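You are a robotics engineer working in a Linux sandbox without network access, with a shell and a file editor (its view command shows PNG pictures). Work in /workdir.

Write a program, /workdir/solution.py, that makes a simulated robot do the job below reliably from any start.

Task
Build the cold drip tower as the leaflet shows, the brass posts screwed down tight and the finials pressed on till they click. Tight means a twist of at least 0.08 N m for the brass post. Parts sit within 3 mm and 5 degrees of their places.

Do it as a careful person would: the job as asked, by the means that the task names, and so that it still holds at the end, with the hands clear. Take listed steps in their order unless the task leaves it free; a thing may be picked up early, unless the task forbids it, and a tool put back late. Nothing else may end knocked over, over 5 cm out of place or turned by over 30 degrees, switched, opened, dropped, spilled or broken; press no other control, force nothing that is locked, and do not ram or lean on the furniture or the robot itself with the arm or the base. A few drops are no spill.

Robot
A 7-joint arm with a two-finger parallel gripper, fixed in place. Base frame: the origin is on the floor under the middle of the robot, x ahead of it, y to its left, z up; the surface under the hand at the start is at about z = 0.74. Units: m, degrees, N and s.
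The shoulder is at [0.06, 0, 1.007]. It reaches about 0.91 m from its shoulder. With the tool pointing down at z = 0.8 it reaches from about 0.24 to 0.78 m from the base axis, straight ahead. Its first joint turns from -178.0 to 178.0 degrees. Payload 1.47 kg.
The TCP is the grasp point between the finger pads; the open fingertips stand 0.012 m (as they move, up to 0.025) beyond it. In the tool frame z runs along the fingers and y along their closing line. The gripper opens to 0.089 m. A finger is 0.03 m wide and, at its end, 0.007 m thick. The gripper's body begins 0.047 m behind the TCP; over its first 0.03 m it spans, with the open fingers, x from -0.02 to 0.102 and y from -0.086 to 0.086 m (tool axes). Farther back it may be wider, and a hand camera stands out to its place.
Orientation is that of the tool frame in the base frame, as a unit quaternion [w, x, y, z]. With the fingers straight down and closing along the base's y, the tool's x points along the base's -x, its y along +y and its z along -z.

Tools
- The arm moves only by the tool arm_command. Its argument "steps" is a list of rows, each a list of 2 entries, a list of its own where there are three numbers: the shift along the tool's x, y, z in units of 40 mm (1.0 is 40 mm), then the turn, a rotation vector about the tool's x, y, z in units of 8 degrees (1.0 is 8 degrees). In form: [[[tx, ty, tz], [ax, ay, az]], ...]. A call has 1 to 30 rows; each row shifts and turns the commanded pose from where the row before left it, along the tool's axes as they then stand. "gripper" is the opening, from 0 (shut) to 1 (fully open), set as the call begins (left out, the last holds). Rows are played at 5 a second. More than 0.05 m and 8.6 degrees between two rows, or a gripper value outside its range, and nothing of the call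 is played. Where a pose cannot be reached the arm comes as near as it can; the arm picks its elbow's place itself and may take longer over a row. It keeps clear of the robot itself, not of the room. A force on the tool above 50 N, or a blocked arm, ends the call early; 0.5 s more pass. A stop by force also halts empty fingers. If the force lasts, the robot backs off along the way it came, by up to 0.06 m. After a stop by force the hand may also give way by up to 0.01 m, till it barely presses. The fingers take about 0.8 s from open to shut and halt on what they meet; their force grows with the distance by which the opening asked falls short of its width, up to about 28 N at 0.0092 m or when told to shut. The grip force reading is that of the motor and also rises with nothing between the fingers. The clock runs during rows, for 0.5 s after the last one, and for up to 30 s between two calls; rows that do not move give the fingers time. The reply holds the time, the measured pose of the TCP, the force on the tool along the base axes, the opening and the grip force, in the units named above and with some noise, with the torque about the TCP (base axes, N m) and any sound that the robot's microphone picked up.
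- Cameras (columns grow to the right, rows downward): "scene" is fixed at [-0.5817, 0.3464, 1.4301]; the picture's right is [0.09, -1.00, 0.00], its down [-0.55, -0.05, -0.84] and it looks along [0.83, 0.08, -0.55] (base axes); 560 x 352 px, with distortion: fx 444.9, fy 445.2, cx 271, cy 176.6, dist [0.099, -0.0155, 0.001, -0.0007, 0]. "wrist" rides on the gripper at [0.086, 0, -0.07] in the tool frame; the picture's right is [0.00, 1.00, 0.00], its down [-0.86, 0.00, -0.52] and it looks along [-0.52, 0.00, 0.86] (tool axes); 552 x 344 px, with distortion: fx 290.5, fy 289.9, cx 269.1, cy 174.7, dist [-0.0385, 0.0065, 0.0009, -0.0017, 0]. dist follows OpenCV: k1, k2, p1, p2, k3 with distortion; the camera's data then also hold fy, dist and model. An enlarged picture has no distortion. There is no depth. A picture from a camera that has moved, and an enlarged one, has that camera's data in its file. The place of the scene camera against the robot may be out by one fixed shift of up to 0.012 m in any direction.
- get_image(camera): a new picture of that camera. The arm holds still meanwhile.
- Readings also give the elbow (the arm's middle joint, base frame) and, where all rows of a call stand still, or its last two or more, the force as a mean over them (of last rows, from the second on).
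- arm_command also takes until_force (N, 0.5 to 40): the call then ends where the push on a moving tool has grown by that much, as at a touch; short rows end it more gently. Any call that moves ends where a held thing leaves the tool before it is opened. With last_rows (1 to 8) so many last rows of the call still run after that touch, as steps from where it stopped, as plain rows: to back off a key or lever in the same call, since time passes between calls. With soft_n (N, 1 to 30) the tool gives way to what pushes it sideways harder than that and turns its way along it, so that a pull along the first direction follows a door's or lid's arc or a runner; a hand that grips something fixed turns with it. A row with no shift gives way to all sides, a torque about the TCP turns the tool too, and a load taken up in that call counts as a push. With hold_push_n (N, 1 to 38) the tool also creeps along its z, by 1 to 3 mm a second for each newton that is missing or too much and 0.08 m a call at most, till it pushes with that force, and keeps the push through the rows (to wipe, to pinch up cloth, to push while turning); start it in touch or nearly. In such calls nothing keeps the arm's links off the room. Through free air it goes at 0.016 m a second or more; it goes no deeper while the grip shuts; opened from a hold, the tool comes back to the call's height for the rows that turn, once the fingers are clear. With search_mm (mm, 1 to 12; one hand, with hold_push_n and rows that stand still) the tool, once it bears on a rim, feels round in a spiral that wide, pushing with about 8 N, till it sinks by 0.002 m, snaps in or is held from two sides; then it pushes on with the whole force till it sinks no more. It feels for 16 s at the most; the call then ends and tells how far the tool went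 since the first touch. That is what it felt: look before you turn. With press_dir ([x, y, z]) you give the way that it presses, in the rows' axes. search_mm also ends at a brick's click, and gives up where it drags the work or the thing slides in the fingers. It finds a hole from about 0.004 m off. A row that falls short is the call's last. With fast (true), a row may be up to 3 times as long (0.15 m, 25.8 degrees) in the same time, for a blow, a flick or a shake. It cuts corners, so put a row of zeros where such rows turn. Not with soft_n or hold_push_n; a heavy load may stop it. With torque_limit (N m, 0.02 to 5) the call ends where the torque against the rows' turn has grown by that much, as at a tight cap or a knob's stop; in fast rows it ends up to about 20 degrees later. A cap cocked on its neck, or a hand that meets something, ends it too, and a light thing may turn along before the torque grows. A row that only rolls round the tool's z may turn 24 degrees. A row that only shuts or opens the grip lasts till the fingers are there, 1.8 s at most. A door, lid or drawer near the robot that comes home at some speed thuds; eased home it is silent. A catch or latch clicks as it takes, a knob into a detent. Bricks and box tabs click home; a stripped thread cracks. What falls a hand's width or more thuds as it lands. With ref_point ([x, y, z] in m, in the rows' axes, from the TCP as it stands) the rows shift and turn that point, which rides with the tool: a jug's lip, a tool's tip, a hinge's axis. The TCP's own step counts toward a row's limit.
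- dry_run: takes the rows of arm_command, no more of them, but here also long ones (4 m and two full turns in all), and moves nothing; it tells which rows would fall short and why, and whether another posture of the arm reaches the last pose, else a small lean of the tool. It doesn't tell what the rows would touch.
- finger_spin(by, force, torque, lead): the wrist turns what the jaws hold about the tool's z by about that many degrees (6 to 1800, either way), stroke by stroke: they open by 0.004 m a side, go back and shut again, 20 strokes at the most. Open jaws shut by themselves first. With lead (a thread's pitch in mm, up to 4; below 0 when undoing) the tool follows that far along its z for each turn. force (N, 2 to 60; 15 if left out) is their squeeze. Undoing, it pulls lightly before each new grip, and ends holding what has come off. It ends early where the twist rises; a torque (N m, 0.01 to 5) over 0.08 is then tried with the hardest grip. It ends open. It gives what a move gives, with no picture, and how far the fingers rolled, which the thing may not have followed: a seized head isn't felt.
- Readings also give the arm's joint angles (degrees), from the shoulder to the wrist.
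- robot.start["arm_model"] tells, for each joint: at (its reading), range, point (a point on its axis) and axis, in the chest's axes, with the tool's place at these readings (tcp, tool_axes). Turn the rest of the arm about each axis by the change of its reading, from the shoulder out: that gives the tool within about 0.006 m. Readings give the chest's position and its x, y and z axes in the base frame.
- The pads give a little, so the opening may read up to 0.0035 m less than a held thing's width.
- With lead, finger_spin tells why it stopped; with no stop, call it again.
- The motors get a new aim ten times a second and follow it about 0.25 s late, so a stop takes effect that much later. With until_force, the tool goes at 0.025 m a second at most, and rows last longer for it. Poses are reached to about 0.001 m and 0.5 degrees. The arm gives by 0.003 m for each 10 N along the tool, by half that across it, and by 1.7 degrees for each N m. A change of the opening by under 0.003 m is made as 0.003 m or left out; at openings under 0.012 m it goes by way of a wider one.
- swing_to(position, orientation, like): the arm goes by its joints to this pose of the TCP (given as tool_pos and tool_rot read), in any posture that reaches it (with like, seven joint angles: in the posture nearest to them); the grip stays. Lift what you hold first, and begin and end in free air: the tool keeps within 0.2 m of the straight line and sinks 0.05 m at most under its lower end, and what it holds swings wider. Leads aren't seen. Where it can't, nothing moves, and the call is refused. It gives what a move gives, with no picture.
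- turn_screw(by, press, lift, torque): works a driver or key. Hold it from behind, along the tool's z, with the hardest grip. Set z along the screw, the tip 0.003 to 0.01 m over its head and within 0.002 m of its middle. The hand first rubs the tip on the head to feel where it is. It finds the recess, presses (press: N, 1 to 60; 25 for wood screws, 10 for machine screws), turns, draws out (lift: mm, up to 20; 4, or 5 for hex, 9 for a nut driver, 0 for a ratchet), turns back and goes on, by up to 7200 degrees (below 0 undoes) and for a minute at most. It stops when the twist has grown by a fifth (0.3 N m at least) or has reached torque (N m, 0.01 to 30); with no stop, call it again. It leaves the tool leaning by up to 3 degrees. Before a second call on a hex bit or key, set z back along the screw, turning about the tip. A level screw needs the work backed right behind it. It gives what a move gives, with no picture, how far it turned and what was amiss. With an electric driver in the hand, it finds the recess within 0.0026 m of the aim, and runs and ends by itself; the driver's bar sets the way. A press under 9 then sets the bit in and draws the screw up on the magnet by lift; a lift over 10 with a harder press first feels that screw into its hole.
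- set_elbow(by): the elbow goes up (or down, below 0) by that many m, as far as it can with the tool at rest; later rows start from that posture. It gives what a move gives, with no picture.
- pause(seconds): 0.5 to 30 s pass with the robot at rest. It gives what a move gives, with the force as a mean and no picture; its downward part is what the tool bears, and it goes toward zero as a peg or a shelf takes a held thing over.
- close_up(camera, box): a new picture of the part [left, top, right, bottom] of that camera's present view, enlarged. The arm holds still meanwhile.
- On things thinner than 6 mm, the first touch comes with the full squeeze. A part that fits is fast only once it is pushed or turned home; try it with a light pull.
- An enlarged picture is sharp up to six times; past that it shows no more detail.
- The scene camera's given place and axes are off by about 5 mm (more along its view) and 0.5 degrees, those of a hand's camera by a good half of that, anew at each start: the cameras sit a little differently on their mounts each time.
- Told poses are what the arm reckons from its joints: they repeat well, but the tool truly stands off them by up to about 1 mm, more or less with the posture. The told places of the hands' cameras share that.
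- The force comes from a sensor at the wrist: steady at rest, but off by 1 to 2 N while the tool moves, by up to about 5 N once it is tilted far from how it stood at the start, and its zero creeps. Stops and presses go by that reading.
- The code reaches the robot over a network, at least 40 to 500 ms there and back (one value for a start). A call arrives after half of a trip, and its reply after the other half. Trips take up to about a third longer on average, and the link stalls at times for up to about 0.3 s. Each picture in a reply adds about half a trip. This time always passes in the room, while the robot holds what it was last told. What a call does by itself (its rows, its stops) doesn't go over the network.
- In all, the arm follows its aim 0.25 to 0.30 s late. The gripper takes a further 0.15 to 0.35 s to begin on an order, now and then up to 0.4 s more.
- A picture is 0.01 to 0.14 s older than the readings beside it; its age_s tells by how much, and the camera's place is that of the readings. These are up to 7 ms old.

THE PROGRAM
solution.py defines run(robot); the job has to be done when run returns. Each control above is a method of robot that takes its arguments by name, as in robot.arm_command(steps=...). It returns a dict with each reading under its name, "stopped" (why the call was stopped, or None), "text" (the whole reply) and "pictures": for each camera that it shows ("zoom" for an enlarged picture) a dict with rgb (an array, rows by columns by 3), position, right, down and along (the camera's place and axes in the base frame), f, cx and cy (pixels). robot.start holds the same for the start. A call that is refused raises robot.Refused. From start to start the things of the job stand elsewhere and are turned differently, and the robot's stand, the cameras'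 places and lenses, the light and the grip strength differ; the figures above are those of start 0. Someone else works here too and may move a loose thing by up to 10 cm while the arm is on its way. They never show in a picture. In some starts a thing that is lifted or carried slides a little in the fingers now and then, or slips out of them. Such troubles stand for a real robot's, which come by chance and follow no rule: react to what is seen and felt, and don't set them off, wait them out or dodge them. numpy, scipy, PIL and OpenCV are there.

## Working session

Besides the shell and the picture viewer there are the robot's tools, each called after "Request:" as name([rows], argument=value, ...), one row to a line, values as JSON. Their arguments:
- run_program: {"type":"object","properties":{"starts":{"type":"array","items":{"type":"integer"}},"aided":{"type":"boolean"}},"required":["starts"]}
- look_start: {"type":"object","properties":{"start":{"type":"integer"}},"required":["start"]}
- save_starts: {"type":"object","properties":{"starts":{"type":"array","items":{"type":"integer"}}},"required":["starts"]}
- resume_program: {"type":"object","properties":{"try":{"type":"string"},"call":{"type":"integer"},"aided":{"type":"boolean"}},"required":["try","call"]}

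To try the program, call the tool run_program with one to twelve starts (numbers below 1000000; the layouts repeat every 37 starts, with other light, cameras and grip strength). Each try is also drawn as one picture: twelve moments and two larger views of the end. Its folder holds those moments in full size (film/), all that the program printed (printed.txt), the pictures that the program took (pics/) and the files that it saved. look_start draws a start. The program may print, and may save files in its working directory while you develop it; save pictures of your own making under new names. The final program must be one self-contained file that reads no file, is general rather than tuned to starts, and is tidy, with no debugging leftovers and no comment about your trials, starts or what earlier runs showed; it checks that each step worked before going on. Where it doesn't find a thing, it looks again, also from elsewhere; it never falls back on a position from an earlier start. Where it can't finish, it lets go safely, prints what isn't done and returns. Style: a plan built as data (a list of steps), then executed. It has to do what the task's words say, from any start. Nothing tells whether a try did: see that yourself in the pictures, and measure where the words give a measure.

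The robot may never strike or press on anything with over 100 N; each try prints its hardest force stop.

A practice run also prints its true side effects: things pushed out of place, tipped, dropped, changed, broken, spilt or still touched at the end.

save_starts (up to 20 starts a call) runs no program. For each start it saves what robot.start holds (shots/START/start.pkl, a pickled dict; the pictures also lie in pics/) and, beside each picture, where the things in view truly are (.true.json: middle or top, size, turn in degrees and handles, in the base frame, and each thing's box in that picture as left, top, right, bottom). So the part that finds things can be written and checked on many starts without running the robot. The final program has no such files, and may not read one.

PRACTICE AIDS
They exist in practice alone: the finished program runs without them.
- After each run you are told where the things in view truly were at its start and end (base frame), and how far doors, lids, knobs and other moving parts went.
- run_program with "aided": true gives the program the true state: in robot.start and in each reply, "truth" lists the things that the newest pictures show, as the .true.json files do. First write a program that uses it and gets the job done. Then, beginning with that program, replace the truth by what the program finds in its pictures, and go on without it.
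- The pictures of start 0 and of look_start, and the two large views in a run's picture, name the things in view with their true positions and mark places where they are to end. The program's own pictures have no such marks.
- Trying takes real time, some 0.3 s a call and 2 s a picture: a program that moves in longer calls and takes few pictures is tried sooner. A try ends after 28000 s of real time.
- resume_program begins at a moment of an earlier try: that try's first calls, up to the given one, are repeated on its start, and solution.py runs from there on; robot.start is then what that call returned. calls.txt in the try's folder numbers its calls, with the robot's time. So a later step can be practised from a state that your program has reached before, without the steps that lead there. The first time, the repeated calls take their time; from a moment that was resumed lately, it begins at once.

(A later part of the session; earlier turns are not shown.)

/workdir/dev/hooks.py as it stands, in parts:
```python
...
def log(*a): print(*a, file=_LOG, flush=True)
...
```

Request:
run_program(starts=[43,45,42,46,49,51,52,53], aided=true)

```text
start 43: the program ran to its end; ended at 1350 s after 604 calls; force stops 0; side effects: none; picture: runs/025_start43/film.png
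truly, at the start (base frame, m): black post middle [0.57, 0.28, 0.816], turned -90.0 degrees; black post middle [0.57, 0.21, 0.816], turned -90.0 degrees; black post middle [0.57, 0.14, 0.816], turned -90.0 degrees; walnut yoke middle [0.567, -0.281, 0.746], turned 148.0 degrees; maple yoke middle [0.463, -0.492, 0.746], turned 64.0 degrees; amber flask middle [0.328, -0.277, 0.776], turned -162.0 degrees; brew cylinder middle [0.291, -0.009, 0.774], turned 82.0 degrees; steel sieve middle [0.31, -0.188, 0.761], turned 104.0 degrees; china spreader middle [0.428, -0.264, 0.748], turned 16.0 degrees; drip valve middle [0.363, 0.187, 0.764], turned 83.0 degrees; water cylinder middle [0.318, 0.277, 0.774], turned 171.0 degrees; walnut lid middle [0.592, 0.385, 0.754], turned 97.0 degrees; brass post middle [0.505, 0.28, 0.807], turned -90.0 degrees; brass finial middle [0.576, 0.07, 0.75], turned -89.0 degrees; brass post middle [0.505, 0.21, 0.807], turned -90.0 degrees; brass finial middle [0.657, 0.223, 0.75], turned 89.0 degrees
truly, at the end (base frame, m): black post middle [0.43, -0.143, 0.928], turned -142.0 degrees; black post middle [0.43, -0.036, 0.928], turned -121.0 degrees; black post middle [0.523, -0.09, 0.928], turned -118.0 degrees; walnut yoke middle [0.452, -0.103, 0.858], turned 150.0 degrees; maple yoke middle [0.452, -0.103, 0.975], turned 150.0 degrees; amber flask middle [0.46, -0.09, 0.8], turned -114.0 degrees; brew cylinder middle [0.461, -0.09, 0.884], turned 137.0 degrees; steel sieve middle [0.46, -0.09, 0.906], turned 2.0 degrees; china spreader middle [0.46, -0.09, 0.928], turned 37.0 degrees; drip valve middle [0.46, -0.09, 0.976], turned 34.0 degrees; water cylinder middle [0.46, -0.089, 1.024], turned 107.0 degrees; walnut lid middle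 [0.461, -0.089, 1.066], turned 57.0 degrees; brass post middle [0.429, -0.036, 0.82], turned -126.0 degrees; brass finial middle [0.43, -0.143, 0.996], turned -125.0 degrees; brass post middle [0.522, -0.09, 0.82], turned -119.0 degrees; brass finial middle [0.43, -0.036, 0.996], turned 45.0 degrees
Trying to put the brew cylinder: the fingers didn't close on the brew cylinder as meant.
The tower is built.

start 45: the program ran to its end; ended at 1464 s after 628 calls; force stops 0; side effects: none; picture: runs/025_start45/film.png
truly, at the start (base frame, m): black post middle [0.477, 0.457, 0.816], turned -89.0 degrees; black post middle [0.478, 0.387, 0.816], turned -89.0 degrees; black post middle [0.48, 0.317, 0.816], turned -89.0 degrees; walnut yoke middle [0.486, -0.182, 0.746], turned -79.0 degrees; maple yoke middle [0.614, -0.4, 0.746], turned -117.0 degrees; amber flask middle [0.261, -0.079, 0.776], turned -105.0 degrees; brew cylinder middle [0.435, -0.317, 0.774], turned -8.0 degrees; steel sieve middle [0.259, -0.33, 0.761], turned 63.0 degrees; china spreader middle [0.306, -0.175, 0.748], turned 113.0 degrees; drip valve middle [0.454, 0.206, 0.764], turned -171.0 degrees; water cylinder middle [0.254, 0.019, 0.774], turned -164.0 degrees; walnut lid middle [0.37, 0.211, 0.754], turned 130.0 degrees; brass post middle [0.412, 0.456, 0.807], turned -89.0 degrees; brass finial middle [0.508, 0.241, 0.75], turned 112.0 degrees; brass post middle [0.413, 0.386, 0.807], turned -89.0 degrees; brass finial middle [0.591, 0.452, 0.75], turned 59.0 degrees
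truly, at the end (base frame, m): black post middle [0.472, 0.06, 0.928], turned -133.0 degrees; black post middle [0.38, 0.006, 0.928], turned -128.0 degrees; black post middle [0.379, 0.113, 0.928], turned -102.0 degrees; walnut yoke middle [0.426, 0.06, 0.858], turned -90.0 degrees; maple yoke middle [0.403, 0.073, 0.975], turned 31.0 degrees; amber flask middle [0.41, 0.06, 0.8], turned -85.0 degrees; brew cylinder middle [0.41, 0.06, 0.884], turned 44.0 degrees; steel sieve middle [0.411, 0.06, 0.906], turned 129.0 degrees; china spreader middle [0.411, 0.06, 0.928], turned 155.0 degrees; drip valve middle [0.411, 0.06, 0.976], turned -171.0 degrees; water cylinder middle [0.411, 0.059, 1.024], turned -44.0 degrees; walnut lid middle [0.411, 0.059, 1.066], turned 80.0 degrees; brass post middle [0.379, 0.113, 0.82], turned -103.0 degrees; brass finial middle [0.38, 0.006, 0.996], turned -82.0 degrees; brass post middle [0.472, 0.06, 0.82], turned -119.0 degrees; brass finial middle [0.379, 0.113, 0.996], turned 115.0 degrees
Trying to put the valve: the valve needs another hold.
The tower is built.

start 42: the program ran to its end; ended at 1508 s after 605 calls; force stops 0; side effects: none; picture: runs/025_start42/film.png
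truly, at the start (base frame, m): black post middle [0.547, 0.342, 0.816], turned -95.0 degrees; black post middle [0.541, 0.273, 0.816], turned -95.0 degrees; black post middle [0.534, 0.203, 0.816], turned -95.0 degrees; walnut yoke middle [0.509, -0.249, 0.746], turned -60.0 degrees; maple yoke middle [0.623, -0.507, 0.746], turned -129.0 degrees; amber flask middle [0.611, -0.007, 0.776], turned -160.0 degrees; brew cylinder middle [0.297, -0.322, 0.774], turned -99.0 degrees; steel sieve middle [0.408, -0.485, 0.761], turned 98.0 degrees; china spreader middle [0.298, -0.232, 0.748], turned 59.0 degrees; drip valve middle [0.262, -0.069, 0.764], turned 114.0 degrees; water cylinder middle [0.3, 0.317, 0.774], turned -32.0 degrees; walnut lid middle [0.334, 0.477, 0.754], turned -160.0 degrees; brass post middle [0.483, 0.348, 0.807], turned -95.0 degrees; brass finial middle [0.575, 0.126, 0.75], turned 114.0 degrees; brass post middle [0.476, 0.279, 0.807], turned -95.0 degrees; brass finial middle [0.513, 0.089, 0.75], turned 108.0 degrees
truly, at the end (base frame, m): black post middle [0.43, -0.093, 0.928], turned -143.0 degrees; black post middle [0.429, 0.014, 0.928], turned -126.0 degrees; black post middle [0.522, -0.039, 0.928], turned -114.0 degrees; walnut yoke middle [0.476, -0.039, 0.858], turned -89.0 degrees; maple yoke middle [0.476, -0.039, 0.975], turned -90.0 degrees; amber flask middle [0.459, -0.039, 0.8], turned -157.0 degrees; brew cylinder middle [0.46, -0.039, 0.884], turned -55.0 degrees; steel sieve middle [0.461, -0.039, 0.906], turned 139.0 degrees; china spreader middle [0.46, -0.04, 0.928], turned 90.0 degrees; drip valve middle [0.46, -0.039, 0.976], turned 149.0 degrees; water cylinder middle [0.46, -0.039, 1.024], turned -89.0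 degrees; walnut lid middle [0.46, -0.039, 1.066], turned 130.0 degrees; brass post middle [0.429, 0.014, 0.82], turned -130.0 degrees; brass finial middle [0.429, 0.014, 0.996], turned 90.0 degrees; brass post middle [0.522, -0.04, 0.82], turned -118.0 degrees; brass finial middle [0.522, -0.039, 0.996], turned -95.0 degrees
Trying to put the walnut yoke: the fingers met something on their way.
The tower is built.

start 46: the program ran to its end; ended at 1413 s after 586 calls; force stops 0; side effects: none; picture: runs/025_start46/film.png
truly, at the start (base frame, m): black post middle [0.143, 0.75, 0.816], turned -39.0 degrees; black post middle [0.198, 0.706, 0.816], turned -39.0 degrees; black post middle [0.252, 0.662, 0.816], turned -39.0 degrees; walnut yoke middle [0.564, 0.232, 0.746], turned -114.0 degrees; maple yoke middle [0.694, 0.111, 0.746], turned 41.0 degrees; amber flask middle [0.271, 0.229, 0.776], turned -90.0 degrees; brew cylinder middle [0.477, 0.05, 0.774], turned -63.0 degrees; steel sieve middle [0.556, -0.018, 0.761], turned 10.0 degrees; china spreader middle [0.367, 0.153, 0.748], turned 91.0 degrees; drip valve middle [0.21, 0.455, 0.764], turned 19.0 degrees; water cylinder middle [0.393, 0.517, 0.774], turned 130.0 degrees; walnut lid middle [-0.075, 0.593, 0.754], turned 131.0 degrees; brass post middle [0.102, 0.699, 0.807], turned -39.0 degrees; brass finial middle [0.276, 0.496, 0.75], turned -129.0 degrees; brass post middle [0.157, 0.655, 0.807], turned -39.0 degrees; brass finial middle [0.021, 0.674, 0.75], turned 144.0 degrees
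truly, at the end (base frame, m): black post middle [0.397, 0.412, 0.928], turned -63.0 degrees; black post middle [0.37, 0.308, 0.928], turned 56.0 degrees; black post middle [0.294, 0.384, 0.928], turned -157.0 degrees; walnut yoke middle [0.365, 0.38, 0.858], turned -45.0 degrees; maple yoke middle [0.339, 0.373, 0.975], turned 75.0 degrees; amber flask middle [0.354, 0.368, 0.8], turned -97.0 degrees; brew cylinder middle [0.353, 0.369, 0.884], turned -18.0 degrees; steel sieve middle [0.353, 0.369, 0.906], turned 69.0 degrees; china spreader middle [0.352, 0.369, 0.928], turned 124.0 degrees; drip valve middle [0.354, 0.369, 0.976], turned 7.0 degrees; water cylinder middle [0.354, 0.369, 1.024], turned 131.0 degrees; walnut lid middle [0.354, 0.369, 1.066], turned 85.0 degrees; brass post middle [0.397, 0.412, 0.82], turned -177.0 degrees; brass finial middle [0.37, 0.308, 0.996], turned -52.0 degrees; brass post middle [0.294, 0.384, 0.82], turned -56.0 degrees; brass finial middle [0.397, 0.412, 0.996], turned 18.0 degrees
Trying to put the black post at corner 3: the black post needs another hold.
The tower is built.

start 49: the program ran to its end; ended at 1421 s after 611 calls; force stops 0; side effects: none; picture: runs/025_start49/film.png
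truly, at the start (base frame, m): black post middle [0.304, 0.606, 0.816], turned -46.0 degrees; black post middle [0.353, 0.555, 0.816], turned -46.0 degrees; black post middle [0.401, 0.504, 0.816], turned -46.0 degrees; walnut yoke middle [0.644, 0.229, 0.746], turned 169.0 degrees; maple yoke middle [0.783, 0.086, 0.746], turned 166.0 degrees; amber flask middle [0.359, 0.161, 0.776], turned -27.0 degrees; brew cylinder middle [0.666, -0.09, 0.774], turned 74.0 degrees; steel sieve middle [0.605, -0.006, 0.761], turned 50.0 degrees; china spreader middle [0.448, 0.012, 0.748], turned 50.0 degrees; drip valve middle [0.548, 0.375, 0.764], turned -91.0 degrees; water cylinder middle [0.167, 0.395, 0.774], turned -49.0 degrees; walnut lid middle [0.047, 0.544, 0.754], turned -79.0 degrees; brass post middle [0.257, 0.561, 0.807], turned -46.0 degrees; brass finial middle [0.062, 0.357, 0.75], turned -145.0 degrees; brass post middle [0.305, 0.51, 0.807], turned -46.0 degrees; brass finial middle [0.12, 0.58, 0.75], turned 5.0 degrees
truly, at the end (base frame, m): black post middle [0.365, 0.313, 0.928], turned -67.0 degrees; black post middle [0.469, 0.341, 0.928], turned -178.0 degrees; black post middle [0.44, 0.237, 0.928], turned -66.0 degrees; walnut yoke middle [0.428, 0.282, 0.858], turned -165.0 degrees; maple yoke middle [0.428, 0.282, 0.975], turned -165.0 degrees; amber flask middle [0.424, 0.297, 0.8], turned -8.0 degrees; brew cylinder middle [0.425, 0.297, 0.884], turned 118.0 degrees; steel sieve middle [0.424, 0.297, 0.906], turned 86.0 degrees; china spreader middle [0.424, 0.297, 0.928], turned 85.0 degrees; drip valve middle [0.425, 0.297, 0.976], turned 171.0 degrees; water cylinder middle [0.424, 0.296, 1.024], turned -90.0 degrees; walnut lid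 middle [0.424, 0.296, 1.066], turned -115.0 degrees; brass post middle [0.365, 0.313, 0.82], turned -65.0 degrees; brass finial middle [0.469, 0.341, 0.996], turned 110.0 degrees; brass post middle [0.469, 0.341, 0.82], turned -66.0 degrees; brass finial middle [0.365, 0.313, 0.996], turned 160.0 degrees
Trying to put the black post at corner 3: the black post slipped out of the fingers.
The tower is built.

start 51: the program ran to its end; ended at 1445 s after 622 calls; force stops 0; side effects: none; picture: runs/025_start51/film.png
truly, at the start (base frame, m): black post middle [0.627, 0.356, 0.816], turned -91.0 degrees; black post middle [0.626, 0.286, 0.816], turned -91.0 degrees; black post middle [0.625, 0.216, 0.816], turned -91.0 degrees; walnut yoke middle [0.563, -0.24, 0.746], turned -101.0 degrees; maple yoke middle [0.486, -0.499, 0.746], turned 168.0 degrees; amber flask middle [0.282, -0.206, 0.776], turned -141.0 degrees; brew cylinder middle [0.356, -0.321, 0.774], turned 3.0 degrees; steel sieve middle [0.399, -0.248, 0.761], turned -179.0 degrees; china spreader middle [0.325, -0.034, 0.748], turned -7.0 degrees; drip valve middle [0.459, 0.1, 0.764], turned -166.0 degrees; water cylinder middle [0.358, 0.26, 0.774], turned -135.0 degrees; walnut lid middle [0.317, 0.399, 0.754], turned -52.0 degrees; brass post middle [0.562, 0.357, 0.807], turned -91.0 degrees; brass finial middle [0.504, 0.204, 0.762], turned -112.0 degrees; brass post middle [0.561, 0.287, 0.807], turned -91.0 degrees; brass finial middle [0.576, 0.039, 0.75], turned 68.0 degrees
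truly, at the end (base frame, m): black post middle [0.429, -0.094, 0.928], turned -38.0 degrees; black post middle [0.429, 0.014, 0.928], turned -119.0 degrees; black post middle [0.522, -0.04, 0.928], turned -113.0 degrees; walnut yoke middle [0.476, -0.04, 0.858], turned -91.0 degrees; maple yoke middle [0.453, -0.054, 0.975], turned 150.0 degrees; amber flask middle [0.461, -0.04, 0.8], turned -103.0 degrees; brew cylinder middle [0.46, -0.04, 0.884], turned 38.0 degrees; steel sieve middle [0.46, -0.04, 0.906], turned -149.0 degrees; china spreader middle [0.46, -0.04, 0.928], turned 43.0 degrees; drip valve middle [0.46, -0.04, 0.976], turned 169.0 degrees; water cylinder middle [0.46, -0.04, 1.024], turned 171.0 degrees; walnut lid middle [0.46, -0.04, 1.066], turned -119.0 degrees; brass post middle [0.429, 0.014, 0.82], turned -125.0 degrees; brass finial middle [0.429, 0.014, 0.996], turned 79.0 degrees; brass post middle [0.522, -0.04, 0.82], turned -115.0 degrees; brass finial middle [0.522, -0.04, 0.996], turned 55.0 degrees
Trying to put the maple yoke: the fingers didn't close on the maple yoke as meant.
The tower is built.

start 52: the program ran to its end; ended at 1643 s after 628 calls; force stops 0; side effects: none; picture: runs/025_start52/film.png
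truly, at the start (base frame, m): black post middle [0.307, 0.63, 0.816], turned -48.0 degrees; black post middle [0.355, 0.579, 0.816], turned -48.0 degrees; black post middle [0.402, 0.527, 0.816], turned -48.0 degrees; walnut yoke middle [0.689, 0.143, 0.746], turned -98.0 degrees; maple yoke middle [0.813, -0.051, 0.746], turned 45.0 degrees; amber flask middle [0.653, -0.03, 0.776], turned -162.0 degrees; brew cylinder middle [0.328, 0.114, 0.774], turned -36.0 degrees; steel sieve middle [0.719, -0.125, 0.761], turned 42.0 degrees; china spreader middle [0.486, 0.0, 0.748], turned 133.0 degrees; drip valve middle [0.304, 0.188, 0.764], turned 131.0 degrees; water cylinder middle [0.362, 0.362, 0.774], turned 170.0 degrees; walnut lid middle [0.133, 0.454, 0.754], turned -40.0 degrees; brass post middle [0.259, 0.586, 0.807], turned -48.0 degrees; brass finial middle [0.218, 0.199, 0.75], turned -99.0 degrees; brass post middle [0.307, 0.535, 0.807], turned -48.0 degrees; brass finial middle [0.179, 0.642, 0.75], turned -119.0 degrees
truly, at the end (base frame, m): black post middle [0.476, 0.202, 0.928], turned 10.0 degrees; black post middle [0.4, 0.277, 0.928], turned -66.0 degrees; black post middle [0.504, 0.305, 0.928], turned -70.0 degrees; walnut yoke middle [0.471, 0.273, 0.858], turned -45.0 degrees; maple yoke middle [0.464, 0.246, 0.975], turned -165.0 degrees; amber flask middle [0.459, 0.261, 0.8], turned -114.0 degrees; brew cylinder middle [0.46, 0.262, 0.884], turned -22.0 degrees; steel sieve middle [0.46, 0.262, 0.906], turned 80.0 degrees; china spreader middle [0.46, 0.261, 0.928], turned 167.0 degrees; drip valve middle [0.46, 0.262, 0.976], turned 86.0 degrees; water cylinder middle [0.46, 0.261, 1.024], turned 86.0 degrees; walnut lid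 middle [0.46, 0.262, 1.066], turned -89.0 degrees; brass post middle [0.4, 0.278, 0.82], turned -76.0 degrees; brass finial middle [0.476, 0.202, 0.996], turned -1.0 degrees; brass post middle [0.504, 0.306, 0.82], turned -72.0 degrees; brass finial middle [0.504, 0.305, 0.996], turned 141.0 degrees
Trying to put the walnut yoke: the walnut yoke slipped out of the fingers.
Trying to put the sieve: the fingers didn't close on the sieve as meant.
Trying to put the black post at corner 2: the black post slid through the fingers.
Trying to put the finial at corner 3: the finial needs another hold.
The tower is built.

start 53: the program ran to its end; ended at 1334 s after 562 calls; force stops 0; side effects: none; picture: runs/025_start53/film.png
truly, at the start (base frame, m): black post middle [0.58, 0.373, 0.816], turned -92.0 degrees; black post middle [0.578, 0.303, 0.816], turned -92.0 degrees; black post middle [0.576, 0.233, 0.816], turned -92.0 degrees; walnut yoke middle [0.541, -0.196, 0.746], turned 175.0 degrees; maple yoke middle [0.601, -0.441, 0.746], turned -77.0 degrees; amber flask middle [0.32, -0.04, 0.776], turned 166.0 degrees; brew cylinder middle [0.409, -0.32, 0.774], turned -71.0 degrees; steel sieve middle [0.315, -0.416, 0.761], turned 72.0 degrees; china spreader middle [0.303, -0.177, 0.748], turned 121.0 degrees; drip valve middle [0.628, 0.127, 0.764], turned 129.0 degrees; water cylinder middle [0.314, 0.075, 0.774], turned -168.0 degrees; walnut lid middle [0.309, 0.334, 0.754], turned 160.0 degrees; brass post middle [0.515, 0.375, 0.807], turned -92.0 degrees; brass finial middle [0.621, 0.292, 0.75], turned 40.0 degrees; brass post middle [0.513, 0.305, 0.807], turned -92.0 degrees; brass finial middle [0.443, 0.467, 0.75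], turned 90.0 degrees
truly, at the end (base frame, m): black post middle [0.522, 0.011, 0.928], turned -129.0 degrees; black post middle [0.429, 0.064, 0.928], turned -111.0 degrees; black post middle [0.43, -0.044, 0.928], turned -112.0 degrees; walnut yoke middle [0.452, -0.004, 0.858], turned 150.0 degrees; maple yoke middle [0.476, 0.01, 0.975], turned -90.0 degrees; amber flask middle [0.46, 0.01, 0.8], turned -165.0 degrees; brew cylinder middle [0.46, 0.01, 0.884], turned -27.0 degrees; steel sieve middle [0.46, 0.011, 0.906], turned 132.0 degrees; china spreader middle [0.459, 0.011, 0.928], turned 162.0 degrees; drip valve middle [0.461, 0.011, 0.976], turned 119.0 degrees; water cylinder middle [0.461, 0.01, 1.024], turned 180.0 degrees; walnut lid middle [0.46, 0.01, 1.066], turned 109.0 degrees; brass post middle [0.429, 0.064, 0.82], turned -112.0 degrees; brass finial middle [0.522, 0.011, 0.996], turned -71.0 degrees; brass post middle [0.429, -0.044, 0.82], turned -127.0 degrees; brass finial middle [0.429, 0.064, 0.996], turned 95.0 degrees
The tower is built.
```

```bash
cd /workdir; cat > dev/sum.sh <<'E'
#!/bin/bash
# sum.sh RUNPREFIX
for d in /workdir/runs/$1_start*; do echo "$(basename $d) tight $(grep -c 'spin.*rose to the torque' $d/log.txt) snap $(grep -c 'HEARD snap' $d/log.txt) heard [$(grep HEARD $d/log.txt | grep -v snap | awk '{print $2}' | sort | uniq -c | tr -s ' \n' ' ')] lost $(grep -c LOST $d/log.txt) searched $(grep -c '  searched' $d/log.txt) pushed $(grep -c '  pushed' $d/log.txt) parks $(grep -c 'to parking' $d/log.txt) $(grep END $d/log.txt)"; done
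E
chmod +x dev/sum.sh; dev/sum.sh 025; grep -h "  spin" runs/025_start43/log.txt | cut -c1-200
```

```text
025_start42 tight 3 snap 3 heard [] lost 0 searched 0 pushed 0 parks 1 END [] real 2123 cpu 320 rss 326
025_start43 tight 3 snap 3 heard [] lost 0 searched 0 pushed 0 parks 1 END [] real 2044 cpu 355 rss 324
025_start45 tight 3 snap 3 heard [] lost 0 searched 0 pushed 0 parks 3 END [] real 2199 cpu 374 rss 331
025_start46 tight 3 snap 3 heard [] lost 0 searched 1 pushed 0 parks 1 END [] real 2169 cpu 386 rss 328
025_start49 tight 3 snap 3 heard [] lost 1 searched 0 pushed 4 parks 1 END [] real 2182 cpu 372 rss 329
025_start51 tight 3 snap 3 heard [] lost 0 searched 0 pushed 0 parks 2 END [] real 2105 cpu 328 rss 331
025_start52 tight 3 snap 3 heard [] lost 2 searched 0 pushed 2 parks 0 END [] real 2180 cpu 327 rss 330
025_start53 tight 3 snap 3 heard [] lost 0 searched 1 pushed 0 parks 1 END [] real 2062 cpu 328 rss 330
   spin None [ 1.14 -0.53 -4.16] 1050.0
   spin the twist at the wrist rose to the torque asked for [ 1.14 -0.53 -4.26] 10.0
   spin None [ 0.42 -0.25 -3.2 ] 1050.0
   spin the twist at the wrist rose to the torque asked for [ 0.42 -0.15 -3.1 ] 11.0
   spin None [ 0.95 -0.78 -3.49] 1060.0
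   spin the twist at the wrist rose to the torque asked for [ 0.75 -0.58 -3.79] 10.0
```

Request:
run_program(starts=[37,54,55,56,74,75,76,77,78,79,80,81], aided=true)

```text
start 37: the program ran to its end; ended at 1408 s after 572 calls; force stops 0; side effects: none; picture: runs/026_start37/film.png
truly, at the start (base frame, m): black post middle [0.144, 0.683, 0.816], turned -39.0 degrees; black post middle [0.199, 0.639, 0.816], turned -39.0 degrees; black post middle [0.253, 0.595, 0.816], turned -39.0 degrees; walnut yoke middle [0.57, 0.306, 0.746], turned -31.0 degrees; maple yoke middle [0.764, 0.1, 0.746], turned -36.0 degrees; amber flask middle [0.562, 0.065, 0.776], turned -99.0 degrees; brew cylinder middle [0.412, 0.129, 0.774], turned 85.0 degrees; steel sieve middle [0.443, 0.232, 0.761], turned 5.0 degrees; china spreader middle [0.293, 0.231, 0.748], turned -95.0 degrees; drip valve middle [0.174, 0.32, 0.764], turned 13.0 degrees; water cylinder middle [-0.033, 0.657, 0.774], turned -159.0 degrees; walnut lid middle [0.005, 0.508, 0.754], turned -109.0 degrees; brass post middle [0.103, 0.632, 0.807], turned -39.0 degrees; brass finial middle [0.209, 0.763, 0.75], turned -90.0 degrees; brass post middle [0.158, 0.588, 0.807], turned -39.0 degrees; brass finial middle [0.188, 0.425, 0.75], turned -136.0 degrees
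truly, at the end (base frame, m): black post middle [0.371, 0.308, 0.928], turned 172.0 degrees; black post middle [0.294, 0.384, 0.928], turned -59.0 degrees; black post middle [0.398, 0.412, 0.928], turned -55.0 degrees; walnut yoke middle [0.365, 0.378, 0.858], turned -45.0 degrees; maple yoke middle [0.365, 0.379, 0.975], turned -45.0 degrees; amber flask middle [0.353, 0.368, 0.8], turned -64.0 degrees; brew cylinder middle [0.354, 0.366, 0.884], turned 130.0 degrees; steel sieve middle [0.353, 0.367, 0.906], turned 24.0 degrees; china spreader middle [0.353, 0.368, 0.928], turned -49.0 degrees; drip valve middle [0.354, 0.368, 0.976], turned 8.0 degrees; water cylinder middle [0.354, 0.367, 1.024], turned 154.0 degrees; walnut lid middle [0.354, 0.368, 1.066], turned -155.0 degrees; brass post middle [0.37, 0.308, 0.82], turned -69.0 degrees; brass finial middle [0.371, 0.308, 0.996], turned -13.0 degrees; brass post middle [0.294, 0.384, 0.82], turned -55.0 degrees; brass finial middle [0.398, 0.412, 0.996], turned 160.0 degrees
The tower is built.

start 54: the program ran to its end; ended at 1520 s after 690 calls; force stops 0; side effects: none; picture: runs/026_start54/film.png
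truly, at the start (base frame, m): black post middle [0.275, 0.582, 0.816], turned -38.0 degrees; black post middle [0.33, 0.539, 0.816], turned -38.0 degrees; black post middle [0.385, 0.496, 0.816], turned -38.0 degrees; walnut yoke middle [0.679, 0.204, 0.746], turned -115.0 degrees; maple yoke middle [0.828, 0.069, 0.746], turned 31.0 degrees; amber flask middle [0.611, -0.004, 0.776], turned -173.0 degrees; brew cylinder middle [0.423, 0.074, 0.774], turned -79.0 degrees; steel sieve middle [0.606, -0.12, 0.761], turned 140.0 degrees; china spreader middle [0.45, -0.014, 0.748], turned -57.0 degrees; drip valve middle [0.314, 0.177, 0.764], turned 140.0 degrees; water cylinder middle [0.121, 0.365, 0.774], turned 67.0 degrees; walnut lid middle [0.103, 0.562, 0.754], turned -108.0 degrees; brass post middle [0.235, 0.531, 0.807], turned -38.0 degrees; brass finial middle [0.372, 0.61, 0.75], turned -58.0 degrees; brass post middle [0.29, 0.488, 0.807], turned -38.0 degrees; brass finial middle [0.277, 0.22, 0.75], turned -167.0 degrees
truly, at the end (base frame, m): black post middle [0.476, 0.202, 0.928], turned -77.0 degrees; black post middle [0.504, 0.306, 0.928], turned -71.0 degrees; black post middle [0.4, 0.278, 0.928], turned -63.0 degrees; walnut yoke middle [0.471, 0.273, 0.858], turned -45.0 degrees; maple yoke middle [0.444, 0.265, 0.975], turned 75.0 degrees; amber flask middle [0.459, 0.262, 0.8], turned -127.0 degrees; brew cylinder middle [0.461, 0.261, 0.884], turned -54.0 degrees; steel sieve middle [0.46, 0.262, 0.906], turned -177.0 degrees; china spreader middle [0.46, 0.261, 0.928], turned -22.0 degrees; drip valve middle [0.459, 0.261, 0.976], turned -166.0 degrees; water cylinder middle [0.46, 0.261, 1.024], turned 19.0 degrees; walnut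 lid middle [0.46, 0.262, 1.066], turned -161.0 degrees; brass post middle [0.476, 0.202, 0.82], turned -76.0 degrees; brass finial middle [0.4, 0.278, 0.996], turned -49.0 degrees; brass post middle [0.504, 0.306, 0.82], turned -62.0 degrees; brass finial middle [0.504, 0.306, 0.996], turned 131.0 degrees
Trying to put the brew cylinder: the fingers didn't close on the brew cylinder as meant.
Trying to put the valve: the valve slipped out of the fingers.
Trying to put the water cylinder: the water cylinder slipped out of the fingers.
The tower is built.

start 55: the program ran to its end; ended at 1675 s after 636 calls; force stops 0; side effects: none; picture: runs/026_start55/film.png
truly, at the start (base frame, m): black post middle [0.572, 0.238, 0.816], turned -95.0 degrees; black post middle [0.566, 0.168, 0.816], turned -95.0 degrees; black post middle [0.56, 0.099, 0.816], turned -95.0 degrees; walnut yoke middle [0.566, -0.347, 0.746], turned -74.0 degrees; maple yoke middle [0.568, -0.521, 0.746], turned -78.0 degrees; amber flask middle [0.603, -0.156, 0.776], turned 75.0 degrees; brew cylinder middle [0.314, -0.203, 0.774], turned 169.0 degrees; steel sieve middle [0.333, -0.304, 0.761], turned -148.0 degrees; china spreader middle [0.405, -0.585, 0.748], turned 176.0 degrees; drip valve middle [0.352, 0.27, 0.764], turned -138.0 degrees; water cylinder middle [0.442, 0.346, 0.774], turned -159.0 degrees; walnut lid middle [0.318, 0.16, 0.754], turned -47.0 degrees; brass post middle [0.507, 0.243, 0.807], turned -95.0 degrees; brass finial middle [0.348, 0.326, 0.75], turned -176.0 degrees; brass post middle [0.501, 0.174, 0.807], turned -95.0 degrees; brass finial middle [0.611, 0.149, 0.75], turned 134.0 degrees
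truly, at the end (base frame, m): black post middle [0.429, -0.086, 0.928], turned -134.0 degrees; black post middle [0.429, -0.194, 0.928], turned 18.0 degrees; black post middle [0.522, -0.14, 0.928], turned -124.0 degrees; walnut yoke middle [0.476, -0.14, 0.858], turned -90.0 degrees; maple yoke middle [0.452, -0.126, 0.975], turned 30.0 degrees; amber flask middle [0.46, -0.14, 0.8], turned 88.0 degrees; brew cylinder middle [0.46, -0.14, 0.884], turned -170.0 degrees; steel sieve middle [0.461, -0.141, 0.906], turned -124.0 degrees; china spreader middle [0.46, -0.14, 0.928], turned -147.0 degrees; drip valve middle [0.46, -0.14, 0.976], turned 165.0 degrees; water cylinder middle [0.46, -0.14, 1.024], turned 140.0 degrees; walnut lid middle [0.46, -0.141, 1.066], turned -149.0 degrees; brass post middle [0.429, -0.086, 0.82], turned -129.0 degrees; brass finial middle [0.429, -0.086, 0.996], turned 157.0 degrees; brass post middle [0.522, -0.14, 0.82], turned -129.0 degrees; brass finial middle [0.429, -0.194, 0.996], turned -72.0 degrees
Trying to put the black post at corner 3: the black post slipped out of the fingers.
Trying to put the finial at corner 2: the finial slipped out of the fingers.
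The tower is built.

start 56: the program ran to its end; ended at 1546 s after 617 calls; force stops 0; side effects: none; picture: runs/026_start56/film.png
truly, at the start (base frame, m): black post middle [0.528, 0.349, 0.816], turned -96.0 degrees; black post middle [0.521, 0.279, 0.816], turned -96.0 degrees; black post middle [0.514, 0.209, 0.816], turned -96.0 degrees; walnut yoke middle [0.445, -0.197, 0.746], turned 49.0 degrees; maple yoke middle [0.644, -0.383, 0.746], turned 93.0 degrees; amber flask middle [0.309, -0.156, 0.776], turned -81.0 degrees; brew cylinder middle [0.301, -0.292, 0.774], turned -134.0 degrees; steel sieve middle [0.419, -0.422, 0.761], turned 63.0 degrees; china spreader middle [0.381, -0.51, 0.748], turned -69.0 degrees; drip valve middle [0.25, 0.084, 0.764], turned 39.0 degrees; water cylinder middle [0.254, 0.292, 0.774], turned 130.0 degrees; walnut lid middle [0.359, 0.475, 0.754], turned -2.0 degrees; brass post middle [0.463, 0.355, 0.807], turned -96.0 degrees; brass finial middle [0.269, 0.479, 0.75], turned -12.0 degrees; brass post middle [0.456, 0.285, 0.807], turned -96.0 degrees; brass finial middle [0.431, 0.438, 0.75], turned -153.0 degrees
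truly, at the end (base frame, m): black post middle [0.38, -0.044, 0.928], turned -139.0 degrees; black post middle [0.38, 0.064, 0.928], turned -117.0 degrees; black post middle [0.472, 0.01, 0.928], turned -122.0 degrees; walnut yoke middle [0.403, 0.023, 0.858], turned 30.0 degrees; maple yoke middle [0.402, 0.023, 0.975], turned 30.0 degrees; amber flask middle [0.411, 0.009, 0.8], turned -53.0 degrees; brew cylinder middle [0.411, 0.01, 0.884], turned -88.0 degrees; steel sieve middle [0.411, 0.01, 0.906], turned 113.0 degrees; china spreader middle [0.41, 0.01, 0.928], turned -11.0 degrees; drip valve middle [0.41, 0.01, 0.976], turned 8.0 degrees; water cylinder middle [0.41, 0.01, 1.024], turned 73.0 degrees; walnut lid middle [0.411, 0.009, 1.066], turned -64.0 degrees; brass post middle [0.379, -0.044, 0.82], turned -124.0 degrees; brass finial middle [0.472, 0.01, 0.996], turned -56.0 degrees; brass post middle [0.472, 0.01, 0.82], turned -125.0 degrees; brass finial middle [0.38, -0.044, 0.996], turned -86.0 degrees
Trying to put the black post at corner 3: the black post didn't go home.
Trying to put the finial at corner 3: the finial didn't go home.
The tower is built.

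start 74: the program ran to its end; ended at 1432 s after 615 calls; force stops 0; side effects: none; picture: runs/026_start74/film.png
truly, at the start (base frame, m): black post middle [0.144, 0.683, 0.816], turned -39.0 degrees; black post middle [0.199, 0.639, 0.816], turned -39.0 degrees; black post middle [0.253, 0.595, 0.816], turned -39.0 degrees; walnut yoke middle [0.57, 0.306, 0.746], turned -31.0 degrees; maple yoke middle [0.764, 0.1, 0.746], turned -36.0 degrees; amber flask middle [0.562, 0.065, 0.776], turned -99.0 degrees; brew cylinder middle [0.412, 0.129, 0.774], turned 85.0 degrees; steel sieve middle [0.443, 0.232, 0.761], turned 5.0 degrees; china spreader middle [0.293, 0.231, 0.748], turned -95.0 degrees; drip valve middle [0.174, 0.32, 0.764], turned 13.0 degrees; water cylinder middle [-0.033, 0.657, 0.774], turned -159.0 degrees; walnut lid middle [0.005, 0.508, 0.754], turned -109.0 degrees; brass post middle [0.103, 0.632, 0.807], turned -39.0 degrees; brass finial middle [0.209, 0.763, 0.75], turned -90.0 degrees; brass post middle [0.158, 0.588, 0.807], turned -39.0 degrees; brass finial middle [0.188, 0.425, 0.75], turned -136.0 degrees
truly, at the end (base frame, m): black post middle [0.369, 0.307, 0.928], turned 175.0 degrees; black post middle [0.397, 0.412, 0.928], turned -60.0 degrees; black post middle [0.293, 0.384, 0.928], turned -57.0 degrees; walnut yoke middle [0.365, 0.379, 0.858], turned -45.0 degrees; maple yoke middle [0.339, 0.372, 0.975], turned 75.0 degrees; amber flask middle [0.354, 0.368, 0.8], turned -48.0 degrees; brew cylinder middle [0.354, 0.369, 0.884], turned 117.0 degrees; steel sieve middle [0.353, 0.367, 0.906], turned 30.0 degrees; china spreader middle [0.353, 0.367, 0.928], turned -48.0 degrees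; drip valve middle [0.354, 0.368, 0.976], turned -14.0 degrees; water cylinder middle [0.354, 0.369, 1.024], turned 157.0 degrees; walnut lid middle [0.354, 0.369, 1.066], turned -147.0 degrees; brass post middle [0.397, 0.411, 0.82], turned -67.0 degrees; brass finial middle [0.369, 0.307, 0.996], turned -15.0 degrees; brass post middle [0.293, 0.384, 0.82], turned -58.0 degrees; brass finial middle [0.397, 0.412, 0.996], turned -41.0 degrees
Trying to put the flask: the fingers didn't close on the flask as meant.
The tower is built.

start 75: the program ran to its end; ended at 1356 s after 619 calls; force stops 0; side effects: none; picture: runs/026_start75/film.png
truly, at the start (base frame, m): black post middle [0.459, 0.404, 0.816], turned -90.0 degrees; black post middle [0.459, 0.334, 0.816], turned -90.0 degrees; black post middle [0.459, 0.264, 0.816], turned -90.0 degrees; walnut yoke middle [0.463, -0.207, 0.746], turned -78.0 degrees; maple yoke middle [0.464, -0.453, 0.746], turned 20.0 degrees; amber flask middle [0.322, -0.129, 0.776], turned -154.0 degrees; brew cylinder middle [0.247, -0.033, 0.774], turned 126.0 degrees; steel sieve middle [0.29, -0.291, 0.761], turned 99.0 degrees; china spreader middle [0.311, -0.394, 0.748], turned 160.0 degrees; drip valve middle [0.222, 0.084, 0.756], turned -62.0 degrees; water cylinder middle [0.24, 0.268, 0.774], turned -173.0 degrees; walnut lid middle [0.249, 0.459, 0.754], turned 175.0 degrees; brass post middle [0.394, 0.404, 0.807], turned -90.0 degrees; brass finial middle [0.582, 0.341, 0.75], turned -174.0 degrees; brass post middle [0.394, 0.334, 0.807], turned -90.0 degrees; brass finial middle [0.24, 0.359, 0.75], turned 126.0 degrees
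truly, at the end (base frame, m): black post middle [0.472, 0.01, 0.928], turned -137.0 degrees; black post middle [0.379, 0.064, 0.928], turned -118.0 degrees; black post middle [0.379, -0.043, 0.928], turned -137.0 degrees; walnut yoke middle [0.426, 0.01, 0.858], turned -91.0 degrees; maple yoke middle [0.402, -0.003, 0.975], turned 150.0 degrees; amber flask middle [0.41, 0.01, 0.8], turned -127.0 degrees; brew cylinder middle [0.41, 0.01, 0.884], turned 162.0 degrees; steel sieve middle [0.41, 0.011, 0.906], turned 148.0 degrees; china spreader middle [0.41, 0.011, 0.928], turned -150.0 degrees; drip valve middle [0.41, 0.01, 0.976], turned -104.0 degrees; water cylinder middle [0.41, 0.01, 1.024], turned 130.0 degrees; walnut lid middle [0.409, 0.01, 1.066], turned 105.0 degrees; brass post middle [0.472, 0.01, 0.82], turned -137.0 degrees; brass finial middle [0.472, 0.01, 0.996], turned -85.0 degrees; brass post middle [0.379, -0.043, 0.82], turned -113.0 degrees; brass finial middle [0.379, 0.064, 0.996], turned 104.0 degrees
Trying to put the spreader: the fingers didn't close on the spreader as meant.
The tower is built.

start 76: the program ran to its end; ended at 1375 s after 590 calls; force stops 0; side effects: none; picture: runs/026_start76/film.png
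truly, at the start (base frame, m): black post middle [0.626, 0.236, 0.816], turned -101.0 degrees; black post middle [0.613, 0.167, 0.816], turned -101.0 degrees; black post middle [0.599, 0.099, 0.816], turned -101.0 degrees; walnut yoke middle [0.472, -0.322, 0.746], turned -91.0 degrees; maple yoke middle [0.642, -0.516, 0.746], turned -172.0 degrees; amber flask middle [0.625, -0.107, 0.776], turned 83.0 degrees; brew cylinder middle [0.607, -0.19, 0.774], turned -103.0 degrees; steel sieve middle [0.357, -0.302, 0.761], turned 102.0 degrees; china spreader middle [0.336, -0.433, 0.748], turned 72.0 degrees; drip valve middle [0.308, -0.155, 0.764], turned 55.0 degrees; water cylinder middle [0.369, 0.307, 0.774], turned -130.0 degrees; walnut lid middle [0.651, 0.375, 0.754], turned 78.0 degrees; brass post middle [0.562, 0.248, 0.807], turned -101.0 degrees; brass finial middle [0.584, 0.039, 0.75], turned 123.0 degrees; brass post middle [0.549, 0.18, 0.807], turned -101.0 degrees; brass finial middle [0.411, 0.122, 0.75], turned 120.0 degrees
truly, at the end (base frame, m): black post middle [0.518, -0.096, 0.928], turned -134.0 degrees; black post middle [0.429, -0.037, 0.928], turned -121.0 degrees; black post middle [0.423, -0.144, 0.928], turned -136.0 degrees; walnut yoke middle [0.472, -0.093, 0.858], turned -94.0 degrees; maple yoke middle [0.449, -0.079, 0.975], turned 27.0 degrees; amber flask middle [0.457, -0.092, 0.8], turned 90.0 degrees; brew cylinder middle [0.458, -0.092, 0.884], turned -100.0 degrees; steel sieve middle [0.458, -0.092, 0.906], turned 134.0 degrees; china spreader middle [0.457, -0.092, 0.928], turned 119.0 degrees; drip valve middle [0.456, -0.092, 0.976], turned 78.0 degrees; water cylinder middle [0.456, -0.092, 1.024], turned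 173.0 degrees; walnut lid middle [0.457, -0.092, 1.066], turned 35.0 degrees; brass post middle [0.519, -0.096, 0.82], turned -132.0 degrees; brass finial middle [0.423, -0.144, 0.996], turned -89.0 degrees; brass post middle [0.423, -0.144, 0.82], turned -137.0 degrees; brass finial middle [0.518, -0.096, 0.996], turned 41.0 degrees
Trying to put the brass post at corner 2: the brass post isn't seen in its place.
The tower is built.

start 77: the program ran to its end; ended at 1290 s after 564 calls; force stops 0; side effects: none; picture: runs/026_start77/film.png
truly, at the start (base frame, m): black post middle [0.272, 0.617, 0.816], turned -41.0 degrees; black post middle [0.325, 0.571, 0.816], turned -41.0 degrees; black post middle [0.377, 0.525, 0.816], turned -41.0 degrees; walnut yoke middle [0.669, 0.153, 0.746], turned 143.0 degrees; maple yoke middle [0.799, -0.021, 0.746], turned -170.0 degrees; amber flask middle [0.626, 0.316, 0.776], turned -100.0 degrees; brew cylinder middle [0.516, 0.114, 0.774], turned -110.0 degrees; steel sieve middle [0.6, -0.068, 0.761], turned 60.0 degrees; china spreader middle [0.305, 0.192, 0.748], turned 142.0 degrees; drip valve middle [0.494, 0.475, 0.764], turned 79.0 degrees; water cylinder middle [0.358, 0.362, 0.774], turned 103.0 degrees; walnut lid middle [0.109, 0.628, 0.754], turned -8.0 degrees; brass post middle [0.229, 0.569, 0.807], turned -41.0 degrees; brass finial middle [0.426, 0.581, 0.75], turned 134.0 degrees; brass post middle [0.282, 0.522, 0.807], turned -41.0 degrees; brass finial middle [0.104, 0.446, 0.75], turned -152.0 degrees
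truly, at the end (base frame, m): black post middle [0.477, 0.202, 0.928], turned -81.0 degrees; black post middle [0.4, 0.277, 0.928], turned -70.0 degrees; black post middle [0.504, 0.306, 0.928], turned -65.0 degrees; walnut yoke middle [0.464, 0.247, 0.858], turned -165.0 degrees; maple yoke middle [0.465, 0.247, 0.975], turned -165.0 degrees; amber flask middle [0.459, 0.262, 0.8], turned -88.0 degrees; brew cylinder middle [0.46, 0.262, 0.884], turned -78.0 degrees; steel sieve middle [0.461, 0.262, 0.906], turned 106.0 degrees; china spreader middle [0.461, 0.262, 0.928], turned 105.0 degrees; drip valve middle [0.46, 0.262, 0.976], turned 53.0 degrees; water cylinder middle [0.46, 0.261, 1.024], turned 24.0 degrees; walnut lid middle [0.46, 0.261, 1.066], turned -63.0 degrees; brass post middle [0.477, 0.202, 0.82], turned -81.0 degrees; brass finial middle [0.477, 0.202, 0.996], turned -32.0 degrees; brass post middle [0.4, 0.277, 0.82], turned -66.0 degrees; brass finial middle [0.4, 0.278, 0.996], turned 160.0 degrees
The tower is built.

start 78: the program ran to its end; ended at 1418 s after 573 calls; force stops 0; side effects: none; picture: runs/026_start78/film.png
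truly, at the start (base frame, m): black post middle [0.57, 0.23, 0.816], turned -90.0 degrees; black post middle [0.57, 0.16, 0.816], turned -90.0 degrees; black post middle [0.57, 0.09, 0.816], turned -90.0 degrees; walnut yoke middle [0.552, -0.333, 0.746], turned -71.0 degrees; maple yoke middle [0.607, -0.508, 0.746], turned 91.0 degrees; amber flask middle [0.354, -0.362, 0.776], turned -127.0 degrees; brew cylinder middle [0.467, -0.611, 0.774], turned -170.0 degrees; steel sieve middle [0.341, -0.567, 0.761], turned 128.0 degrees; china spreader middle [0.4, -0.276, 0.748], turned 98.0 degrees; drip valve middle [0.465, 0.34, 0.764], turned -127.0 degrees; water cylinder middle [0.358, 0.149, 0.774], turned -92.0 degrees; walnut lid middle [0.371, 0.357, 0.754], turned 59.0 degrees; brass post middle [0.505, 0.23, 0.807], turned -90.0 degrees; brass finial middle [0.526, 0.007, 0.75], turned 62.0 degrees; brass post middle [0.505, 0.16, 0.807], turned -90.0 degrees; brass finial middle [0.638, 0.064, 0.75], turned 90.0 degrees
truly, at the end (base frame, m): black post middle [0.522, -0.14, 0.928], turned -125.0 degrees; black post middle [0.428, -0.193, 0.928], turned -163.0 degrees; black post middle [0.429, -0.086, 0.928], turned -113.0 degrees; walnut yoke middle [0.476, -0.139, 0.858], turned -90.0 degrees; maple yoke middle [0.453, -0.153, 0.975], turned 150.0 degrees; amber flask middle [0.46, -0.14, 0.8], turned -77.0 degrees; brew cylinder middle [0.461, -0.139, 0.884], turned -1.0 degrees; steel sieve middle [0.46, -0.139, 0.906], turned 177.0 degrees; china spreader middle [0.459, -0.139, 0.928], turned 127.0 degrees; drip valve middle [0.46, -0.14, 0.976], turned 176.0 degrees; water cylinder middle [0.46, -0.139, 1.024], turned -139.0 degrees; walnut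 lid middle [0.46, -0.139, 1.066], turned -10.0 degrees; brass post middle [0.522, -0.14, 0.82], turned -133.0 degrees; brass finial middle [0.428, -0.193, 0.996], turned -135.0 degrees; brass post middle [0.429, -0.085, 0.82], turned -112.0 degrees; brass finial middle [0.429, -0.086, 0.996], turned 95.0 degrees
Trying to put the black post at corner 2: the black post slipped out of the fingers.
The tower is built.

start 79: the program ran to its end; ended at 1384 s after 574 calls; force stops 0; side effects: none; picture: runs/026_start79/film.png
truly, at the start (base frame, m): black post middle [0.547, 0.342, 0.816], turned -95.0 degrees; black post middle [0.541, 0.273, 0.816], turned -95.0 degrees; black post middle [0.534, 0.203, 0.816], turned -95.0 degrees; walnut yoke middle [0.509, -0.249, 0.746], turned -60.0 degrees; maple yoke middle [0.623, -0.507, 0.746], turned -129.0 degrees; amber flask middle [0.611, -0.007, 0.776], turned -160.0 degrees; brew cylinder middle [0.297, -0.322, 0.774], turned -99.0 degrees; steel sieve middle [0.408, -0.485, 0.761], turned 98.0 degrees; china spreader middle [0.298, -0.232, 0.748], turned 59.0 degrees; drip valve middle [0.262, -0.069, 0.764], turned 114.0 degrees; water cylinder middle [0.3, 0.317, 0.774], turned -32.0 degrees; walnut lid middle [0.334, 0.477, 0.754], turned -160.0 degrees; brass post middle [0.483, 0.348, 0.807], turned -95.0 degrees; brass finial middle [0.575, 0.126, 0.75], turned 114.0 degrees; brass post middle [0.476, 0.279, 0.807], turned -95.0 degrees; brass finial middle [0.513, 0.089, 0.75], turned 108.0 degrees
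truly, at the end (base frame, m): black post middle [0.523, -0.04, 0.928], turned -127.0 degrees; black post middle [0.429, 0.013, 0.928], turned -128.0 degrees; black post middle [0.43, -0.094, 0.928], turned -133.0 degrees; walnut yoke middle [0.452, -0.026, 0.858], turned 30.0 degrees; maple yoke middle [0.476, -0.04, 0.975], turned -89.0 degrees; amber flask middle [0.46, -0.04, 0.8], turned -157.0 degrees; brew cylinder middle [0.461, -0.04, 0.884], turned -53.0 degrees; steel sieve middle [0.46, -0.041, 0.906], turned 149.0 degrees; china spreader middle [0.46, -0.041, 0.928], turned 95.0 degrees; drip valve middle [0.46, -0.04, 0.976], turned 148.0 degrees; water cylinder middle [0.461, -0.04, 1.024], turned -92.0 degrees; walnut lid middle [0.461, -0.04, 1.066], turned 130.0 degrees; brass post middle [0.522, -0.04, 0.82], turned -126.0 degrees; brass finial middle [0.522, -0.039, 0.996], turned -141.0 degrees; brass post middle [0.43, -0.094, 0.82], turned -136.0 degrees; brass finial middle [0.43, -0.094, 0.996], turned -105.0 degrees
The tower is built.

start 80: the program ran to its end; ended at 1491 s after 609 calls; force stops 0; side effects: none; picture: runs/026_start80/film.png
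truly, at the start (base frame, m): black post middle [0.57, 0.28, 0.816], turned -90.0 degrees; black post middle [0.57, 0.21, 0.816], turned -90.0 degrees; black post middle [0.57, 0.14, 0.816], turned -90.0 degrees; walnut yoke middle [0.567, -0.281, 0.746], turned 148.0 degrees; maple yoke middle [0.463, -0.492, 0.746], turned 64.0 degrees; amber flask middle [0.328, -0.277, 0.776], turned -162.0 degrees; brew cylinder middle [0.291, -0.009, 0.774], turned 82.0 degrees; steel sieve middle [0.31, -0.188, 0.761], turned 104.0 degrees; china spreader middle [0.428, -0.264, 0.748], turned 16.0 degrees; drip valve middle [0.363, 0.187, 0.764], turned 83.0 degrees; water cylinder middle [0.318, 0.277, 0.774], turned 171.0 degrees; walnut lid middle [0.592, 0.385, 0.754], turned 97.0 degrees; brass post middle [0.505, 0.28, 0.807], turned -90.0 degrees; brass finial middle [0.576, 0.07, 0.75], turned -89.0 degrees; brass post middle [0.505, 0.21, 0.807], turned -90.0 degrees; brass finial middle [0.657, 0.223, 0.75], turned 89.0 degrees
truly, at the end (base frame, m): black post middle [0.523, -0.09, 0.928], turned -146.0 degrees; black post middle [0.429, -0.037, 0.928], turned -122.0 degrees; black post middle [0.43, -0.144, 0.928], turned -128.0 degrees; walnut yoke middle [0.452, -0.103, 0.858], turned 150.0 degrees; maple yoke middle [0.452, -0.076, 0.975], turned 30.0 degrees; amber flask middle [0.459, -0.09, 0.8], turned -118.0 degrees; brew cylinder middle [0.461, -0.09, 0.884], turned 52.0 degrees; steel sieve middle [0.461, -0.09, 0.906], turned 132.0 degrees; china spreader middle [0.46, -0.091, 0.928], turned 38.0 degrees; drip valve middle [0.46, -0.09, 0.976], turned 36.0 degrees; water cylinder middle [0.46, -0.09, 1.024], turned 114.0 degrees; walnut lid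 middle [0.46, -0.09, 1.066], turned 48.0 degrees; brass post middle [0.522, -0.09, 0.82], turned -129.0 degrees; brass finial middle [0.43, -0.144, 0.996], turned -75.0 degrees; brass post middle [0.429, -0.144, 0.82], turned -131.0 degrees; brass finial middle [0.429, -0.037, 0.996], turned 45.0 degrees
Trying to put the black post at corner 3: the black post slid through the fingers.
Trying to put the black post at corner 3: the black post slipped out of the fingers.
The tower is built.

start 81: the program ran to its end; ended at 1350 s after 585 calls; force stops 0; side effects: none; picture: runs/026_start81/film.png
truly, at the start (base frame, m): black post middle [0.511, 0.239, 0.816], turned -87.0 degrees; black post middle [0.515, 0.169, 0.816], turned -87.0 degrees; black post middle [0.518, 0.099, 0.816], turned -87.0 degrees; walnut yoke middle [0.526, -0.332, 0.746], turned -70.0 degrees; maple yoke middle [0.525, -0.623, 0.746], turned 142.0 degrees; amber flask middle [0.258, -0.515, 0.776], turned 46.0 degrees; brew cylinder middle [0.351, -0.379, 0.774], turned 17.0 degrees; steel sieve middle [0.388, -0.458, 0.761], turned -94.0 degrees; china spreader middle [0.557, -0.479, 0.748], turned 163.0 degrees; drip valve middle [0.248, -0.237, 0.764], turned 109.0 degrees; water cylinder middle [0.283, 0.197, 0.774], turned -20.0 degrees; walnut lid middle [0.253, -0.083, 0.754], turned 146.0 degrees; brass post middle [0.447, 0.236, 0.807], turned -87.0 degrees; brass finial middle [0.565, 0.165, 0.75], turned 159.0 degrees; brass post middle [0.45, 0.166, 0.807], turned -87.0 degrees; brass finial middle [0.299, 0.307, 0.75], turned 95.0 degrees
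truly, at the end (base frame, m): black post middle [0.379, -0.193, 0.928], turned -149.0 degrees; black post middle [0.472, -0.139, 0.928], turned -133.0 degrees; black post middle [0.379, -0.086, 0.928], turned -120.0 degrees; walnut yoke middle [0.426, -0.14, 0.858], turned -90.0 degrees; maple yoke middle [0.403, -0.126, 0.975], turned 30.0 degrees; amber flask middle [0.41, -0.14, 0.8], turned 115.0 degrees; brew cylinder middle [0.411, -0.14, 0.884], turned 54.0 degrees; steel sieve middle [0.41, -0.14, 0.906], turned -62.0 degrees; china spreader middle [0.41, -0.14, 0.928], turned -177.0 degrees; drip valve middle [0.41, -0.139, 0.976], turned 138.0 degrees; water cylinder middle [0.409, -0.139, 1.024], turned -79.0 degrees; walnut lid middle [0.41, -0.14, 1.066], turned 136.0 degrees; brass post middle [0.379, -0.086, 0.82], turned -128.0 degrees; brass finial middle [0.472, -0.139, 0.996], turned 62.0 degrees; brass post middle [0.379, -0.193, 0.82], turned -135.0 degrees; brass finial middle [0.379, -0.193, 0.996], turned -97.0 degrees
The tower is built.
```

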